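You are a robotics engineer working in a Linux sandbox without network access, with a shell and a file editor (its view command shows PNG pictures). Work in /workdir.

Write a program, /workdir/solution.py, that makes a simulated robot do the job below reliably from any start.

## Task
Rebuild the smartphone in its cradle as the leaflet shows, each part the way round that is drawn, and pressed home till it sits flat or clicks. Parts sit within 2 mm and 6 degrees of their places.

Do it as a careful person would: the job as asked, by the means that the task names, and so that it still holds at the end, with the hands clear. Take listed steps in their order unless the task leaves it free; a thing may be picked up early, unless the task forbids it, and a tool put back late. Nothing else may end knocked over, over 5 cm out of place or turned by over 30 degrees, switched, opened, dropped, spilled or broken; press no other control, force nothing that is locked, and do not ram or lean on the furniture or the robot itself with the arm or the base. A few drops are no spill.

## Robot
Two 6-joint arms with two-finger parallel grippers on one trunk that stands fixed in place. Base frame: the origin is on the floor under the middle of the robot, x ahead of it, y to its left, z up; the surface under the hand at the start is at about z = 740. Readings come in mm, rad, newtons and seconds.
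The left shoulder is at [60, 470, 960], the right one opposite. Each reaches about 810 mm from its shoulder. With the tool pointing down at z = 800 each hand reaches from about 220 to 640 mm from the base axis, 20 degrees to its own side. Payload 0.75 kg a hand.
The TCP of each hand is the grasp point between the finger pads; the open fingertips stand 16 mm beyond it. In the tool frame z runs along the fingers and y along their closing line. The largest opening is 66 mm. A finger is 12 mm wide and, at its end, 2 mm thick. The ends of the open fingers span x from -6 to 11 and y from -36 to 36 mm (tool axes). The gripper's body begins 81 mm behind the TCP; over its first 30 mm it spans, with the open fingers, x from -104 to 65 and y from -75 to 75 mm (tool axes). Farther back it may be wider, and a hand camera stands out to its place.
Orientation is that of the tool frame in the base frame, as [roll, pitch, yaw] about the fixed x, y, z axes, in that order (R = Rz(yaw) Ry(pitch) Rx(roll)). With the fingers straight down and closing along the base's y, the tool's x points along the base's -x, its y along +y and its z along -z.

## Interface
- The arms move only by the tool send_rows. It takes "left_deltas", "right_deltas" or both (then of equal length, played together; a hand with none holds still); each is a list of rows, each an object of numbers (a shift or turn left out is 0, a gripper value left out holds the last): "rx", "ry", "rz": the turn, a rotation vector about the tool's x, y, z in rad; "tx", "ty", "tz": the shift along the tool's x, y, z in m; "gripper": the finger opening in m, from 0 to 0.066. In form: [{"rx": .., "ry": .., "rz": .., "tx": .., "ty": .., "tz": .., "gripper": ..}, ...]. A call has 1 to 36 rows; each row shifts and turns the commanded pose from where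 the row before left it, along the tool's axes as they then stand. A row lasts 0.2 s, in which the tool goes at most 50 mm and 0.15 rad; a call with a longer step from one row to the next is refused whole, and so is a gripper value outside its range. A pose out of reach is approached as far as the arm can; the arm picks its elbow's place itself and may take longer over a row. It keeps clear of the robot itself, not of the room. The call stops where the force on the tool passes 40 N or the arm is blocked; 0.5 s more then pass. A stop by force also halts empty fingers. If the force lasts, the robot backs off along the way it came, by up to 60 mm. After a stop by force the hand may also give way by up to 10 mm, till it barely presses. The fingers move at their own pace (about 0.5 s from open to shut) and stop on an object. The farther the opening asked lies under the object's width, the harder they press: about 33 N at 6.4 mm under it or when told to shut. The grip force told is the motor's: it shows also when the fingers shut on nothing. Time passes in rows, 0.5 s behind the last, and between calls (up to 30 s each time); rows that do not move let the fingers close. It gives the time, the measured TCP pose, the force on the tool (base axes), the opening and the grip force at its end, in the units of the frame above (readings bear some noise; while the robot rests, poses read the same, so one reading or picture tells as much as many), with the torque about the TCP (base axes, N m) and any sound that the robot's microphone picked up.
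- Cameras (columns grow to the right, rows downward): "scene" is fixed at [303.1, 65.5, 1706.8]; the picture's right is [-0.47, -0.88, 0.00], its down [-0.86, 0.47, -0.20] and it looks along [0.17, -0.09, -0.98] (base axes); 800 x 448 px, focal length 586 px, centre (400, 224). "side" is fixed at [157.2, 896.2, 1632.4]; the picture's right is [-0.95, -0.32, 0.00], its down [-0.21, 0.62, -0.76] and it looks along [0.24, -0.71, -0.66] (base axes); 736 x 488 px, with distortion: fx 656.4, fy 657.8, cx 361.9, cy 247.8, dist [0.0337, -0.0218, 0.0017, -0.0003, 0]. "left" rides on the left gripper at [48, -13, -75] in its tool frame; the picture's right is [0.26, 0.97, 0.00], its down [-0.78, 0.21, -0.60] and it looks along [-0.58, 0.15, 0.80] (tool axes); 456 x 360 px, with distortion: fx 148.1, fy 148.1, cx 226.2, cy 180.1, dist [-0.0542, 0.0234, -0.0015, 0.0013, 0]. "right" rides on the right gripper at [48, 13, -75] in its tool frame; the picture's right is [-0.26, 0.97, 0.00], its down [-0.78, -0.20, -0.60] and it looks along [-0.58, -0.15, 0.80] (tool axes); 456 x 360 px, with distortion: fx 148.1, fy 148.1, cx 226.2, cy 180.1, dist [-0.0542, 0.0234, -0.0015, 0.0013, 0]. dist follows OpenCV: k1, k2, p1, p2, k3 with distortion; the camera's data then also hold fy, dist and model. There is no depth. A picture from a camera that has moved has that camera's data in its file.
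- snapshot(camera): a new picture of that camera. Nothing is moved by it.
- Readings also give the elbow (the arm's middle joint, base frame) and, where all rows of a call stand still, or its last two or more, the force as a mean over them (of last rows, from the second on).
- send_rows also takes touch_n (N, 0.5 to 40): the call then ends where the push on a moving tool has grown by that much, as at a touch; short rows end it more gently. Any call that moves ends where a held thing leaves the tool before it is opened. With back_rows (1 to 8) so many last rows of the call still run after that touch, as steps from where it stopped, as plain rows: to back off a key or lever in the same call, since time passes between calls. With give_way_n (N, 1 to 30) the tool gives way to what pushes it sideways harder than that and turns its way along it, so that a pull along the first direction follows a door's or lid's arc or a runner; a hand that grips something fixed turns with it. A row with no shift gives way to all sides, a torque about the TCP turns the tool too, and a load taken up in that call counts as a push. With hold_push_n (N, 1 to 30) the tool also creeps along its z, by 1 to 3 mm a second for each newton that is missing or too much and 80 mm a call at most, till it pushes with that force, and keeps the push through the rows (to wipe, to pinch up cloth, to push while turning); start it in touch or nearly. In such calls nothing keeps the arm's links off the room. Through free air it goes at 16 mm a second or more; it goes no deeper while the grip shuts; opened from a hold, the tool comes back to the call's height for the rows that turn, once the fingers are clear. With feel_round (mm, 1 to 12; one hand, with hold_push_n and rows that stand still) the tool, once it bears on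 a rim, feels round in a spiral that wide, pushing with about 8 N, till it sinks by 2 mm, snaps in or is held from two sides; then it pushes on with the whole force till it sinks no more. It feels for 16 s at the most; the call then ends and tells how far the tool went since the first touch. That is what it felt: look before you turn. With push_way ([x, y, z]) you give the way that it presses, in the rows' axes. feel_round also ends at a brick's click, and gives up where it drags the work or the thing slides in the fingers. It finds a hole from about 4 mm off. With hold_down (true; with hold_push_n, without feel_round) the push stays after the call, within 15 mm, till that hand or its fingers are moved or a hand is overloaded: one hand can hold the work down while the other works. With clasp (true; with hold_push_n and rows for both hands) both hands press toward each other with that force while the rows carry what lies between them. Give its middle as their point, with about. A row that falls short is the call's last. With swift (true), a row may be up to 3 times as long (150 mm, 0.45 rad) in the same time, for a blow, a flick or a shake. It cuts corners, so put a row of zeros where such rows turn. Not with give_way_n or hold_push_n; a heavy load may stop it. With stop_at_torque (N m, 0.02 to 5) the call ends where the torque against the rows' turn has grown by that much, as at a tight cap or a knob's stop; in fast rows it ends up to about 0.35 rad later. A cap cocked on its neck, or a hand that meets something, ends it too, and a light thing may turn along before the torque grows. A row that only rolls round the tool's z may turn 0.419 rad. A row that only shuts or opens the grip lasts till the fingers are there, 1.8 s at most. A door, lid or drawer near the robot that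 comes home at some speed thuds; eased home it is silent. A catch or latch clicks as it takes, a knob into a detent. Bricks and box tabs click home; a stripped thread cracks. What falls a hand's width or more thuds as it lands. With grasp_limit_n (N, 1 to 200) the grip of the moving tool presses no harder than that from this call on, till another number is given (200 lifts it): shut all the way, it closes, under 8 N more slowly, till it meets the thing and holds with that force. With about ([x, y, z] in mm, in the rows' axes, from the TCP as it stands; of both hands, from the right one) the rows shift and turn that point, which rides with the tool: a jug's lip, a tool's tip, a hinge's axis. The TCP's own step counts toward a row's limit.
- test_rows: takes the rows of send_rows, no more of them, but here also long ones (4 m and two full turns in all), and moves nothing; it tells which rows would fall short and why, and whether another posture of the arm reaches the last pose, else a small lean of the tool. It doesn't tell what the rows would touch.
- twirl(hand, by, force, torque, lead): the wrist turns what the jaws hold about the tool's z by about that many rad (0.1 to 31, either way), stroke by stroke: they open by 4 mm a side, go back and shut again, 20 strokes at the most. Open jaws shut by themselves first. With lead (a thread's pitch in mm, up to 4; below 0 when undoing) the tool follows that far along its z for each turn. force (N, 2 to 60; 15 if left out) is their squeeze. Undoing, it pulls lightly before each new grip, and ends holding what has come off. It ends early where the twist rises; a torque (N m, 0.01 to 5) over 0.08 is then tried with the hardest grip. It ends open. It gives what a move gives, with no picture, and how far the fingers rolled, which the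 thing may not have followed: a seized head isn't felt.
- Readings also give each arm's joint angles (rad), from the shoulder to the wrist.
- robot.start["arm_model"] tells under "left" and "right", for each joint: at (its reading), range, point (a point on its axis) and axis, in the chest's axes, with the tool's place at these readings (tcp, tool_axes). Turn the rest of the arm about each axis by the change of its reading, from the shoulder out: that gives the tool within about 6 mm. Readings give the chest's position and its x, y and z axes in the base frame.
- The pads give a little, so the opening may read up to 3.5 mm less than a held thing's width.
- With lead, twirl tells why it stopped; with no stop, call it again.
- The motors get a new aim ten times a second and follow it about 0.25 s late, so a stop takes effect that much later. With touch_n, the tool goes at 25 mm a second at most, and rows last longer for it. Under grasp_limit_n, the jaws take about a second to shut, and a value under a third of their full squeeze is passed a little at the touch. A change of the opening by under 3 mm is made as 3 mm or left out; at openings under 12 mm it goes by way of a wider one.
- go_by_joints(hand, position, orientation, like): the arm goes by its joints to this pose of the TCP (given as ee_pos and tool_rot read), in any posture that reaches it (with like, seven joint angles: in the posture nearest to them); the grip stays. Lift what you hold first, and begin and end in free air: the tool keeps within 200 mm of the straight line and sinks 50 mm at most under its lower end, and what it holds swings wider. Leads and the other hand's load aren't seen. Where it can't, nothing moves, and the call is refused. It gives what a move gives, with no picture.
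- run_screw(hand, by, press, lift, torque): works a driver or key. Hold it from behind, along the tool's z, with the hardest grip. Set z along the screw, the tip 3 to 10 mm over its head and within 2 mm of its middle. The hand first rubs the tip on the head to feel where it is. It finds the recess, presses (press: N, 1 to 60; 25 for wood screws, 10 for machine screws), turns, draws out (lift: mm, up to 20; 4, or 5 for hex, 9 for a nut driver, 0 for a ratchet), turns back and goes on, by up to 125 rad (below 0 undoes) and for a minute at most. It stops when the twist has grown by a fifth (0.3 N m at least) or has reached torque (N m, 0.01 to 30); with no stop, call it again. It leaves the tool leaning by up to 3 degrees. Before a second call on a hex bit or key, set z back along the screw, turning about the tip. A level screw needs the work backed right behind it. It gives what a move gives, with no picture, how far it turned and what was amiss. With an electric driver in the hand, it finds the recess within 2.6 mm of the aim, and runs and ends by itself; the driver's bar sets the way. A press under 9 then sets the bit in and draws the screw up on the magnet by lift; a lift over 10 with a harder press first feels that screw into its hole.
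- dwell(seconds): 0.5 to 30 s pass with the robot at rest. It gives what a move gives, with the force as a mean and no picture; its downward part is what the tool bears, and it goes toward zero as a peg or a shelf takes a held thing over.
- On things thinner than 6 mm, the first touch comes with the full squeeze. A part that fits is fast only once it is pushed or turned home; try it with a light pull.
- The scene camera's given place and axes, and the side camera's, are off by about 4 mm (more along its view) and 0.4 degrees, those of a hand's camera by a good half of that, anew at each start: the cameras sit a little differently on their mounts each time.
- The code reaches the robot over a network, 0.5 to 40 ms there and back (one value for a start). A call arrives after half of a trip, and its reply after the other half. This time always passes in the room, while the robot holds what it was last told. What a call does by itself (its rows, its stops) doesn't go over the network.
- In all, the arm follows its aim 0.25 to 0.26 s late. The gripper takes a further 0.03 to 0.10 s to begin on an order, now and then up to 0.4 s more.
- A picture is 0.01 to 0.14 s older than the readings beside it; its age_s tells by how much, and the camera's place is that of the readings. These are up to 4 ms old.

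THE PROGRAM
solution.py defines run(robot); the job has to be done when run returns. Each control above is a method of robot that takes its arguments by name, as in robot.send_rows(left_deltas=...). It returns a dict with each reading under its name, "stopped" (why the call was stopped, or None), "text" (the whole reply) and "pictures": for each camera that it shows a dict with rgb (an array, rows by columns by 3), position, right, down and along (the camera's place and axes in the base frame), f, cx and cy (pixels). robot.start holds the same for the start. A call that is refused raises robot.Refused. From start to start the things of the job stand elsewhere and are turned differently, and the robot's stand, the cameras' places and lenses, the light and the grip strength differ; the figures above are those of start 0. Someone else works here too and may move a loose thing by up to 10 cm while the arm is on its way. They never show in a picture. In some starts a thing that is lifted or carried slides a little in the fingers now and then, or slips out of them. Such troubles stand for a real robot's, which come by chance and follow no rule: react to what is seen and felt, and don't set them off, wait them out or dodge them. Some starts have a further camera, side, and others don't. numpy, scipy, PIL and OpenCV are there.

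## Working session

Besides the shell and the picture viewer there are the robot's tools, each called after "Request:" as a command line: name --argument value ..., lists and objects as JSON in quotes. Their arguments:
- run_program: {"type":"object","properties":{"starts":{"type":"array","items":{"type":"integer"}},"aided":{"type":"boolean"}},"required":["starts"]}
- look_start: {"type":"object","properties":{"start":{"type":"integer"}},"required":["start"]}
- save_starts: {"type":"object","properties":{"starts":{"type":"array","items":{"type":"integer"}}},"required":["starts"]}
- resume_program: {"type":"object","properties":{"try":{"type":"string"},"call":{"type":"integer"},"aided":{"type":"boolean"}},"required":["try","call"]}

Start 0 reads:
time_s: 0.0
left_ee_pos: [345.6, 71.6, 998.5]
left_tool_rot: [3.124, -0.012, 3.138]
left_wrist_force: [-0.4, -0.6, -0.3]
left_wrist_torque: [0.01, 0.03, 0.01]
left_grip_width: 65.9
left_grasp_force: 0.0
left_joint angles: [0.949, 0.494, 0.0, 1.07, 0.0, 1.6, 0.944]
left_elbow: [173.0, 312.1, 1196.0]
right_ee_pos: [332.9, -252.4, 1026.7]
right_tool_rot: [-3.131, -0.014, -3.14]
right_wrist_force: [-0.2, 0.1, -0.1]
right_wrist_torque: [-0.02, 0.0, 0.02]
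right_grip_width: 65.9
right_grasp_force: 0.2
right_joint angles: [0.672, -0.016, 0.0, 1.702, 0.0, 1.473, 0.668]
right_elbow: [103.1, -436.2, 1260.9]
chest position: [0.2, -0.1, 959.9]
chest axes: [[1.0, 0.0, 0.0], [0.0, 1.0, 0.0], [0.0, 0.0, 1.0]]
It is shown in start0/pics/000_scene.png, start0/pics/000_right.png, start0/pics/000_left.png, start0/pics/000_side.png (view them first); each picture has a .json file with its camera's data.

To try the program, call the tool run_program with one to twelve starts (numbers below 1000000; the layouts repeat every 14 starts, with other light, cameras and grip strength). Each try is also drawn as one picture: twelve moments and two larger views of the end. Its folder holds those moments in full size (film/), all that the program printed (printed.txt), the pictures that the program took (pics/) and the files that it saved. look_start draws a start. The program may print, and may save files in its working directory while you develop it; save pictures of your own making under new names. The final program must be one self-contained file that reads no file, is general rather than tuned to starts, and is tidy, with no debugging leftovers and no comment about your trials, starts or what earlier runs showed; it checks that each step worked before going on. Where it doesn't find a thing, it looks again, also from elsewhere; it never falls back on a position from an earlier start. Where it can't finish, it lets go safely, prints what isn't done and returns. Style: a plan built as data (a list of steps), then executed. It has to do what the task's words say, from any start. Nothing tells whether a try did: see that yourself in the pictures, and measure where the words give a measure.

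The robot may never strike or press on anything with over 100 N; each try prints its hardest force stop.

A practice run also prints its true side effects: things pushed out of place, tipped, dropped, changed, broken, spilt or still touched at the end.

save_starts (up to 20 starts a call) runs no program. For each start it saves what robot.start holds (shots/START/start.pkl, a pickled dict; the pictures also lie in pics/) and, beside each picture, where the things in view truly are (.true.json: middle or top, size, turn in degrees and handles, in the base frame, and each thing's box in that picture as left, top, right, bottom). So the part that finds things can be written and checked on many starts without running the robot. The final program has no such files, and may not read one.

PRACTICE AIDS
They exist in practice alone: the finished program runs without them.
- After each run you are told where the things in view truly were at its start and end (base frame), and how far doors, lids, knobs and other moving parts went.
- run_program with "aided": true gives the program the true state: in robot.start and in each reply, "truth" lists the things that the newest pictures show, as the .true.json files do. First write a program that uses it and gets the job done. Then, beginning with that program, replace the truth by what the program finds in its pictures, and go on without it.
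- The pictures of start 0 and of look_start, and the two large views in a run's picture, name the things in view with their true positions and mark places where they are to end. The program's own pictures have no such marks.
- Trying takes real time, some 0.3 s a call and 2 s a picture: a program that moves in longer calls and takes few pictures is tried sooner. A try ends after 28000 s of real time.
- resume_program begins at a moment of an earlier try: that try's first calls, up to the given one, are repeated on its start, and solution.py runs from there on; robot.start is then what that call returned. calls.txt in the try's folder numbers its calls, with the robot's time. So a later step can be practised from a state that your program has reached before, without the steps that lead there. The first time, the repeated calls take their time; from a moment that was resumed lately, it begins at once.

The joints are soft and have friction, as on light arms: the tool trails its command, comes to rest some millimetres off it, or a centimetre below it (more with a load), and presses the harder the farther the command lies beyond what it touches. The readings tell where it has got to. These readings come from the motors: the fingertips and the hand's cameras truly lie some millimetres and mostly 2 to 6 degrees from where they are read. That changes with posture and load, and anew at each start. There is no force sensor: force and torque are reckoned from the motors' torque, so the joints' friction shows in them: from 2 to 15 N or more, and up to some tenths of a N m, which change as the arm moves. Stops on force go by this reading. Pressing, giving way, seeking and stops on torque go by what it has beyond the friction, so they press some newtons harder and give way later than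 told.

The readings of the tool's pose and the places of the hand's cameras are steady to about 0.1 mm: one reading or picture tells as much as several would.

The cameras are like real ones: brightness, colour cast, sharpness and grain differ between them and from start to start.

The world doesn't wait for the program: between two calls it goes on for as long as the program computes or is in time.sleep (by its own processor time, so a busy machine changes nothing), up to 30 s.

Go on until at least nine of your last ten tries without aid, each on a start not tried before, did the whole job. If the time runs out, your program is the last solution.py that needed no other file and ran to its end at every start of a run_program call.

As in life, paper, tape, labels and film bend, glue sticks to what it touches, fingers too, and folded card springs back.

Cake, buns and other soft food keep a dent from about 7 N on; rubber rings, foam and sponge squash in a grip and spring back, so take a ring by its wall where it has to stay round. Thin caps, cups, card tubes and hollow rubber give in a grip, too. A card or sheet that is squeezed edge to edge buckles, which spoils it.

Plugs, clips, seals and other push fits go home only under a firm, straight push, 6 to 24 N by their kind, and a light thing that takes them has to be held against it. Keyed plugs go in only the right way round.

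```bash
cd /workdir; ls -laR . | head -50; for f in start0/pics/*.json; do echo $f; cat $f; echo; done; nproc; free -g; python3 -c "import cv2, scipy, numpy; print(cv2.__version__, scipy.__version__, numpy.__version__)"
```

```text
.:
total 16
drwxr-xr-x  4 agent agent 4096 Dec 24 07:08 .
drwxr-xr-x 22 root  root  4096 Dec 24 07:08 ..
drwxr-xr-x  2 agent agent 4096 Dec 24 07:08 pics
drwxr-xr-x  3 agent agent 4096 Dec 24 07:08 start0

./pics:
total 8
drwxr-xr-x 2 agent agent 4096 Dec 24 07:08 .
drwxr-xr-x 4 agent agent 4096 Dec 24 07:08 ..

./start0:
total 12
drwxr-xr-x 3 agent agent 4096 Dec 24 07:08 .
drwxr-xr-x 4 agent agent 4096 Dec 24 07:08 ..
drwxr-xr-x 2 agent agent 4096 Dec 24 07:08 pics

./start0/pics:
total 1552
drwxr-xr-x 2 agent agent   4096 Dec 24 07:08 .
drwxr-xr-x 3 agent agent   4096 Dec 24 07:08 ..
-rw-r--r-- 1 agent agent    272 Jan  1  1970 000_left.json
-rw-r--r-- 1 agent agent 218801 Jan  1  1970 000_left.png
-rw-r--r-- 1 agent agent    278 Jan  1  1970 000_right.json
-rw-r--r-- 1 agent agent 229908 Jan  1  1970 000_right.png
-rw-r--r-- 1 agent agent    195 Jan  1  1970 000_scene.json
-rw-r--r-- 1 agent agent 509915 Jan  1  1970 000_scene.png
-rw-r--r-- 1 agent agent    276 Jan  1  1970 000_side.json
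-rw-r--r-- 1 agent agent 596783 Jan  1  1970 000_side.png
start0/pics/000_left.json
{"position": [300.2, 56.8, 1074.0], "right": [-0.2536, 0.9671, 0.02], "down": [0.7841, 0.1934, 0.5898], "along": [0.5664, 0.1653, -0.8074], "f": 148.1, "cx": 226.2, "cy": 180.1, "fy": 148.1, "dist": [-0.0542, 0.0234, -0.0015, 0.0013, 0], "model": "radial", "age_s": 0.091}
start0/pics/000_right.json
{"position": [286.6, -239.1, 1101.0], "right": [0.2529, 0.9674, -0.0148], "down": [0.7851, -0.1962, 0.5874], "along": [0.5653, -0.1603, -0.8091], "f": 148.1, "cx": 226.2, "cy": 180.1, "fy": 148.1, "dist": [-0.0542, 0.0234, -0.0015, 0.0013, 0], "model": "radial", "age_s": 0.124}
start0/pics/000_scene.json
{"position": [303.1, 65.5, 1706.8], "right": [-0.4743, -0.8804, 0.0], "down": [-0.8633, 0.4651, -0.1962], "along": [0.1727, -0.093, -0.9806], "f": 585.5, "cx": 400.0, "cy": 224.0, "age_s": 0.113}
start0/pics/000_side.json
{"position": [157.2, 896.2, 1632.4], "right": [-0.9465, -0.3227, 0.0], "down": [-0.2116, 0.6206, -0.7551], "along": [0.2437, -0.7147, -0.6556], "f": 656.4, "cx": 361.9, "cy": 247.8, "fy": 657.8, "dist": [0.0337, -0.0218, 0.0017, -0.0003, 0], "model": "radial", "age_s": 0.103}
2
               total        used        free      shared  buff/cache   available
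Mem:               3           0           3           0           0           3
Swap:              0           0           0
4.12.0 1.16.1 2.3.5
```

View /workdir/start0/pics/000_scene.png

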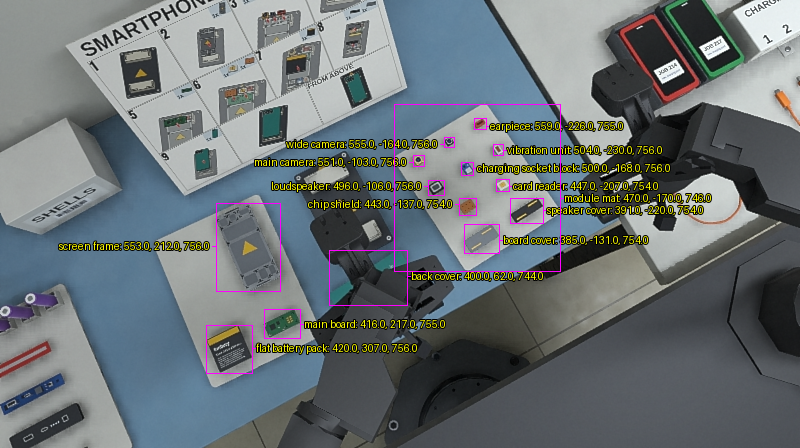

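View /workdir/start0/pics/000_right.png

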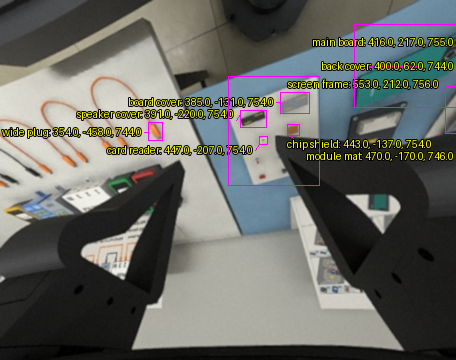

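View /workdir/start0/pics/000_left.png

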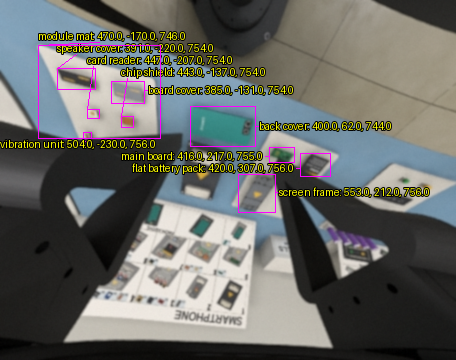

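View /workdir/start0/pics/000_side.png

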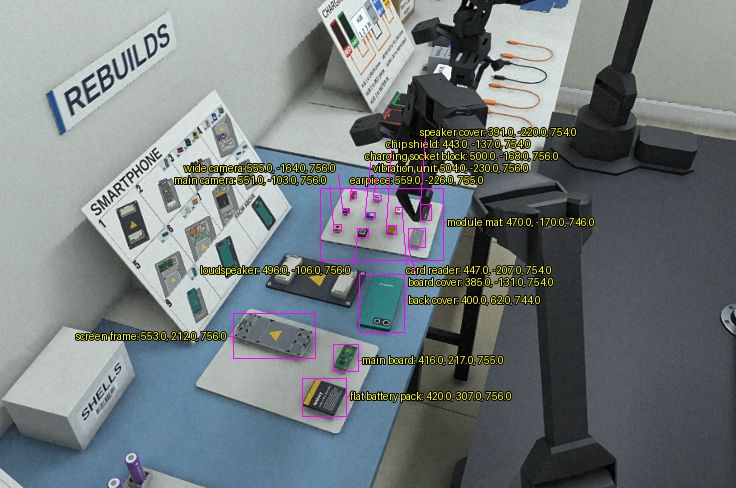

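Request:
save_starts --starts '[0,1,2,3,4,5,6,7,8,9,10,11,12,13,14,15,16,17,18,19]'

```text
shots/0: start.pkl, pics/000_scene.true.json, pics/000_right.true.json, pics/000_left.true.json, pics/000_side.true.json
shots/1: start.pkl, pics/000_scene.true.json, pics/000_right.true.json, pics/000_left.true.json, pics/000_side.true.json
shots/2: start.pkl, pics/000_scene.true.json, pics/000_right.true.json, pics/000_left.true.json, pics/000_side.true.json
shots/3: start.pkl, pics/000_scene.true.json, pics/000_right.true.json, pics/000_left.true.json, pics/000_side.true.json
shots/4: start.pkl, pics/000_scene.true.json, pics/000_right.true.json, pics/000_left.true.json, pics/000_side.true.json
shots/5: start.pkl, pics/000_scene.true.json, pics/000_right.true.json, pics/000_left.true.json, pics/000_side.true.json
shots/6: start.pkl, pics/000_scene.true.json, pics/000_right.true.json, pics/000_left.true.json, pics/000_side.true.json
shots/7: start.pkl, pics/000_scene.true.json, pics/000_right.true.json, pics/000_left.true.json, pics/000_side.true.json
shots/8: start.pkl, pics/000_scene.true.json, pics/000_right.true.json, pics/000_left.true.json, pics/000_side.true.json
shots/9: start.pkl, pics/000_scene.true.json, pics/000_right.true.json, pics/000_left.true.json, pics/000_side.true.json
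shots/10: start.pkl, pics/000_scene.true.json, pics/000_right.true.json, pics/000_left.true.json, pics/000_side.true.json
shots/11: start.pkl, pics/000_scene.true.json, pics/000_right.true.json, pics/000_left.true.json, pics/000_side.true.json
shots/12: start.pkl, pics/000_scene.true.json, pics/000_right.true.json, pics/000_left.true.json, pics/000_side.true.json
shots/13: start.pkl, pics/000_scene.true.json, pics/000_right.true.json, pics/000_left.true.json, pics/000_side.true.json
shots/14: start.pkl, pics/000_scene.true.json, pics/000_right.true.json, pics/000_left.true.json, pics/000_side.true.json
shots/15: start.pkl, pics/000_scene.true.json, pics/000_right.true.json, pics/000_left.true.json, pics/000_side.true.json
shots/16: start.pkl, pics/000_scene.true.json, pics/000_right.true.json, pics/000_left.true.json, pics/000_side.true.json
shots/17: start.pkl, pics/000_scene.true.json, pics/000_right.true.json, pics/000_left.true.json, pics/000_side.true.json
shots/18: start.pkl, pics/000_scene.true.json, pics/000_right.true.json, pics/000_left.true.json, pics/000_side.true.json
shots/19: start.pkl, pics/000_scene.true.json, pics/000_right.true.json, pics/000_left.true.json, pics/000_side.true.json
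```

```bash
cd /workdir; ls -R shots/0 shots/1; cat shots/0/pics/000_scene.true.json; echo; python3 -c "
import pickle
d=pickle.load(open('shots/0/start.pkl','rb'))
for k,v in d.items():
    if k!='pictures': print(k, ':', v)
for k,v in d['pictures'].items():
    print(k, {a:(b if a!='rgb' else b.shape) for a,b in v.items()})
"
```

```text
shots/0:
pics
start.pkl

shots/0/pics:
000_left.json
000_left.png
000_left.true.json
000_right.json
000_right.png
000_right.true.json
000_scene.json
000_scene.png
000_scene.true.json
000_side.json
000_side.png
000_side.true.json

shots/1:
pics
start.pkl

shots/1/pics:
000_left.json
000_left.png
000_left.true.json
000_right.json
000_right.png
000_right.true.json
000_scene.json
000_scene.png
000_scene.true.json
000_side.json
000_side.png
000_side.true.json
{"time_s": 0.0, "things": [{"name": "screen frame", "centre": [553.0, 212.0, 756.0], "size": [60.0, 136.0, 7.0], "yaw": -92.0, "tilt": 0, "foot_top_z": [753.0, 760.0], "box": [216, 203, 280, 291]}, {"name": "earpiece", "centre": [559.0, -226.0, 755.0], "size": [18.0, 10.0, 5.0], "yaw": -86.0, "tilt": 0, "foot_top_z": [753.0, 758.0], "box": [474, 118, 486, 129]}, {"name": "loudspeaker", "centre": [496.0, -106.0, 756.0], "size": [22.0, 18.0, 5.0], "yaw": -86.0, "tilt": 0, "foot_top_z": [753.0, 758.0], "box": [428, 180, 444, 195]}, {"name": "vibration unit", "centre": [504.0, -230.0, 756.0], "size": [11.0, 16.0, 5.0], "yaw": -86.0, "tilt": 0, "foot_top_z": [753.0, 758.0], "box": [493, 144, 503, 155]}, {"name": "main board", "centre": [416.0, 217.0, 755.0], "size": [53.0, 24.0, 4.0], "yaw": -92.0, "tilt": 0, "foot_top_z": [753.0, 757.0], "box": [264, 309, 300, 338]}, {"name": "flat battery pack", "centre": [420.0, 307.0, 756.0], "size": [53.0, 56.0, 5.0], "yaw": -92.0, "tilt": 0, "foot_top_z":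 [753.0, 758.0], "box": [206, 325, 252, 373]}, {"name": "main camera", "centre": [551.0, -103.0, 756.0], "size": [14.0, 14.0, 7.0], "yaw": -86.0, "tilt": 0, "foot_top_z": [753.0, 760.0], "box": [413, 155, 424, 166]}, {"name": "wide camera", "centre": [555.0, -164.0, 756.0], "size": [12.0, 12.0, 6.0], "yaw": -86.0, "tilt": 0, "foot_top_z": [753.0, 759.0], "box": [444, 137, 454, 147]}, {"name": "charging socket block", "centre": [500.0, -168.0, 756.0], "size": [14.0, 18.0, 5.0], "yaw": -86.0, "tilt": 0, "foot_top_z": [753.0, 758.0], "box": [461, 162, 473, 175]}, {"name": "chip shield", "centre": [443.0, -137.0, 754.0], "size": [24.0, 18.0, 3.0], "yaw": -86.0, "tilt": 0, "foot_top_z": [753.0, 756.0], "box": [459, 198, 476, 215]}, {"name": "card reader", "centre": [447.0, -207.0, 754.0], "size": [17.0, 14.0, 3.0], "yaw": -86.0, "tilt": 0, "foot_top_z": [753.0, 756.0], "box": [496, 179, 509, 191]}, {"name": "board cover", "centre": [385.0, -131.0, 754.0], "size": [55.0, 24.0, 2.0], "yaw": -86.0, "tilt": 0, "foot_top_z": [753.0, 754.0], "box": [464, 224, 499, 253]}, {"name": "speaker cover", "centre": [391.0, -220.0, 754.0], "size": [55.0, 18.0, 2.0], "yaw": -86.0, "tilt": 0, "foot_top_z": [753.0, 754.0], "box": [510, 198, 543, 223]}, {"name": "back cover", "centre": [400.0, 62.0, 744.0], "size": [60.0, 136.0, 9.0], "yaw": 5.0, "tilt": 0, "foot_top_z": [740.0, 749.0], "box": [329, 250, 407, 305]}, {"name": "module mat", "centre": [470.0, -170.0, 746.0], "size": [190.0, 230.0, 13.0], "yaw": -86.0, "tilt": 0, "foot_top_z": [740.0, 753.0], "box": [394, 104, 560, 271]}, {"name": "wide plug", "centre": [354.0, -458.0, 744.0], "size": [17.0, 9.0, 39.0], "yaw": -90.0, "tilt": 90, "foot_top_z": [740.0, 749.0]}]}
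stopped : None
text : time_s: 0.0
left_ee_pos: [345.6, 71.6, 998.5]
left_tool_rot: [3.124, -0.012, 3.138]
left_wrist_force: [-0.4, -0.6, -0.3]
left_wrist_torque: [0.01, 0.03, 0.01]
left_grip_width: 65.9
left_grasp_force: 0.0
left_joint angles: [0.949, 0.494, 0.0, 1.07, 0.0, 1.6, 0.944]
left_elbow: [173.0, 312.1, 1196.0]
right_ee_pos: [332.9, -252.4, 1026.7]
right_tool_rot: [-3.131, -0.014, -3.14]
right_wrist_force: [-0.2, 0.1, -0.1]
right_wrist_torque: [-0.02, 0.0, 0.02]
right_grip_width: 65.9
right_grasp_force: 0.2
right_joint angles: [0.672, -0.016, 0.0, 1.702, 0.0, 1.473, 0.668]
right_elbow: [103.1, -436.2, 1260.9]
chest position: [0.2, -0.1, 959.9]
chest axes: [[1.0, 0.0, 0.0], [0.0, 1.0, 0.0], [0.0, 0.0, 1.0]]
time_s : 0.0
left_ee_pos : [345.6, 71.6, 998.5]
left_tool_rot : [3.124, -0.012, 3.138]
left_wrist_force : [-0.4, -0.6, -0.3]
left_wrist_torque : [0.01, 0.03, 0.01]
left_grip_width : 65.9
left_grasp_force : 0.0
left_joint angles : [0.949, 0.494, 0.0, 1.07, 0.0, 1.6, 0.944]
left_elbow : [173.0, 312.1, 1196.0]
right_ee_pos : [332.9, -252.4, 1026.7]
right_tool_rot : [-3.131, -0.014, -3.14]
right_wrist_force : [-0.2, 0.1, -0.1]
right_wrist_torque : [-0.02, 0.0, 0.02]
right_grip_width : 65.9
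right_grasp_force : 0.2
right_joint angles : [0.672, -0.016, 0.0, 1.702, 0.0, 1.473, 0.668]
right_elbow : [103.1, -436.2, 1260.9]
chest position : [0.2, -0.1, 959.9]
chest axes : [[1.0, 0.0, 0.0], [0.0, 1.0, 0.0], [0.0, 0.0, 1.0]]
arm_model : {'left': {'at': [0.94876, 0.49393, 0.0, 1.06919, -0.00035, 1.60047, 0.9451], 'range': [[-3.05433, 3.05433], [-1.81514, 1.22173], [0.0, 0.0], [0.03491, 3.10669], [-3.05433, 3.05433], [-1.8326, 2.19911], [-3.05433, 3.05433]], 'point': [[60.0, 470.0, -48.1], [60.0, 470.0, 0.0], [60.0, 470.0, 0.0], [173.4, 311.8, 235.9], [290.0, 149.3, 237.4], [348.2, 68.0, 238.2], [346.9, 69.9, 133.4]], 'axis': [[0.0, 0.0, -1.0], [0.8127, 0.5827, 0.0], [0.0, 0.0, 0.0], [0.8127, 0.5827, 0.0], [-0.5827, 0.8127, -0.0075], [0.8127, 0.5827, 0.0003], [0.0126, -0.0182, 0.9998]], 'slides': [False, False, False, False, False, False, False], 'tcp': [345.8, 71.6, 38.5], 'tool_axes': [[-0.9999, 0.0029, 0.0119], [0.0031, 0.9998, 0.0182], [-0.0118, 0.0182, -0.9998]]}, 'right': {'at': [0.67248, -0.01606, 0.0, 1.70239, 0.00052, 1.47306, 0.66933], 'range': [[-3.05433, 3.05433], [-1.81514, 1.22173], [0.0, 0.0], [0.03491, 3.10669], [-3.05433, 3.05433], [-1.8326, 2.19911], [-3.05433, 3.05433]], 'point': [[60.0, -470.0, -48.0], [60.0, -470.0, 0.0], [60.0, -470.0, 0.0], [102.8, -435.9, 300.9], [258.2, -312.2, 277.9], [335.9, -250.3, 266.3], [334.4, -251.4, 161.6]], 'axis': [[0.0, 0.0, 1.0], [-0.6229, 0.7823, 0.0], [0.0, 0.0, 0.0], [-0.6229, 0.7823, 0.0], [0.7771, 0.6188, -0.1153], [-0.6229, 0.7823, 0.0006], [-0.0143, -0.0106, -0.9998]], 'slides': [False, False, False, False, False, False, False], 'tcp': [333.1, -252.4, 66.6], 'tool_axes': [[-0.9999, -0.0023, 0.0135], [-0.0024, 0.9999, -0.0106], [-0.0135, -0.0106, -0.9999]]}}
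scene {'position': array([ 303.1,   65.5, 1706.8]), 'right': array([-0.4743, -0.8804,  0.    ]), 'down': array([-0.8633,  0.4651, -0.1962]), 'along': array([ 0.1727, -0.093 , -0.9806]), 'f': 585.5, 'cx': 400.0, 'cy': 224.0, 'age_s': 0.113, 'rgb': (448, 800, 3)}
right {'position': array([ 286.6, -239.1, 1101. ]), 'right': array([ 0.2529,  0.9674, -0.0148]), 'down': array([ 0.7851, -0.1962,  0.5874]), 'along': array([ 0.5653, -0.1603, -0.8091]), 'f': 148.1, 'cx': 226.2, 'cy': 180.1, 'fy': 148.1, 'dist': array([-0.0542,  0.0234, -0.0015,  0.0013,  0.    ]), 'model': 'radial', 'age_s': 0.124, 'rgb': (360, 456, 3)}
left {'position': array([ 300.2,   56.8, 1074. ]), 'right': array([-0.2536,  0.9671,  0.02  ]), 'down': array([0.7841, 0.1934, 0.5898]), 'along': array([ 0.5664,  0.1653, -0.8074]), 'f': 148.1, 'cx': 226.2, 'cy': 180.1, 'fy': 148.1, 'dist': array([-0.0542,  0.0234, -0.0015,  0.0013,  0.    ]), 'model': 'radial', 'age_s': 0.091, 'rgb': (360, 456, 3)}
side {'position': array([ 157.2,  896.2, 1632.4]), 'right': array([-0.9465, -0.3227,  0.    ]), 'down': array([-0.2116,  0.6206, -0.7551]), 'along': array([ 0.2437, -0.7147, -0.6556]), 'f': 656.4, 'cx': 361.9, 'cy': 247.8, 'fy': 657.8, 'dist': array([ 0.0337, -0.0218,  0.0017, -0.0003,  0.    ]), 'model': 'radial', 'age_s': 0.103, 'rgb': (488, 736, 3)}
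```

```bash
cd /workdir; mkdir -p tmp; cat > tmp/mont.py <<'E'
import sys, cv2, numpy as np
def mont(files, out, cols, scale=1.0, crop=None):
    ims=[]
    for f in files:
        im=cv2.imread(f)
        if crop: im=im[crop[1]:crop[3],crop[0]:crop[2]]
        im=cv2.resize(im,None,fx=scale,fy=scale,interpolation=cv2.INTER_CUBIC if scale>1 else cv2.INTER_AREA)
        cv2.putText(im,f[-32:],(3,14),0,0.45,(0,255,255),1)
        ims.append(im)
    h=max(i.shape[0] for i in ims); w=max(i.shape[1] for i in ims)
    rows=(len(ims)+cols-1)//cols
    M=np.zeros((rows*h,cols*w,3),np.uint8)
    for k,i in enumerate(ims):
        M[(k//cols)*h:(k//cols)*h+i.shape[0],(k%cols)*w:(k%cols)*w+i.shape[1]]=i
    cv2.imwrite(out,M)
if __name__=='__main__':
    mont(sys.argv[4:],sys.argv[1],int(sys.argv[2]),float(sys.argv[3]))
E
python3 tmp/mont.py tmp/a.png 2 1 shots/{0,1,2,3,4,5}/pics/000_scene.png
python3 tmp/mont.py tmp/b.png 2 1 shots/{6,7,8,9,10,11,12,13}/pics/000_scene.png
python3 - <<'E'
import cv2
im=cv2.imread('shots/0/pics/000_scene.png')
cv2.imwrite('tmp/c.png',cv2.resize(im[0:200,60:420],None,fx=4,fy=4,interpolation=cv2.INTER_CUBIC))
E
```

```text
(no output)
```

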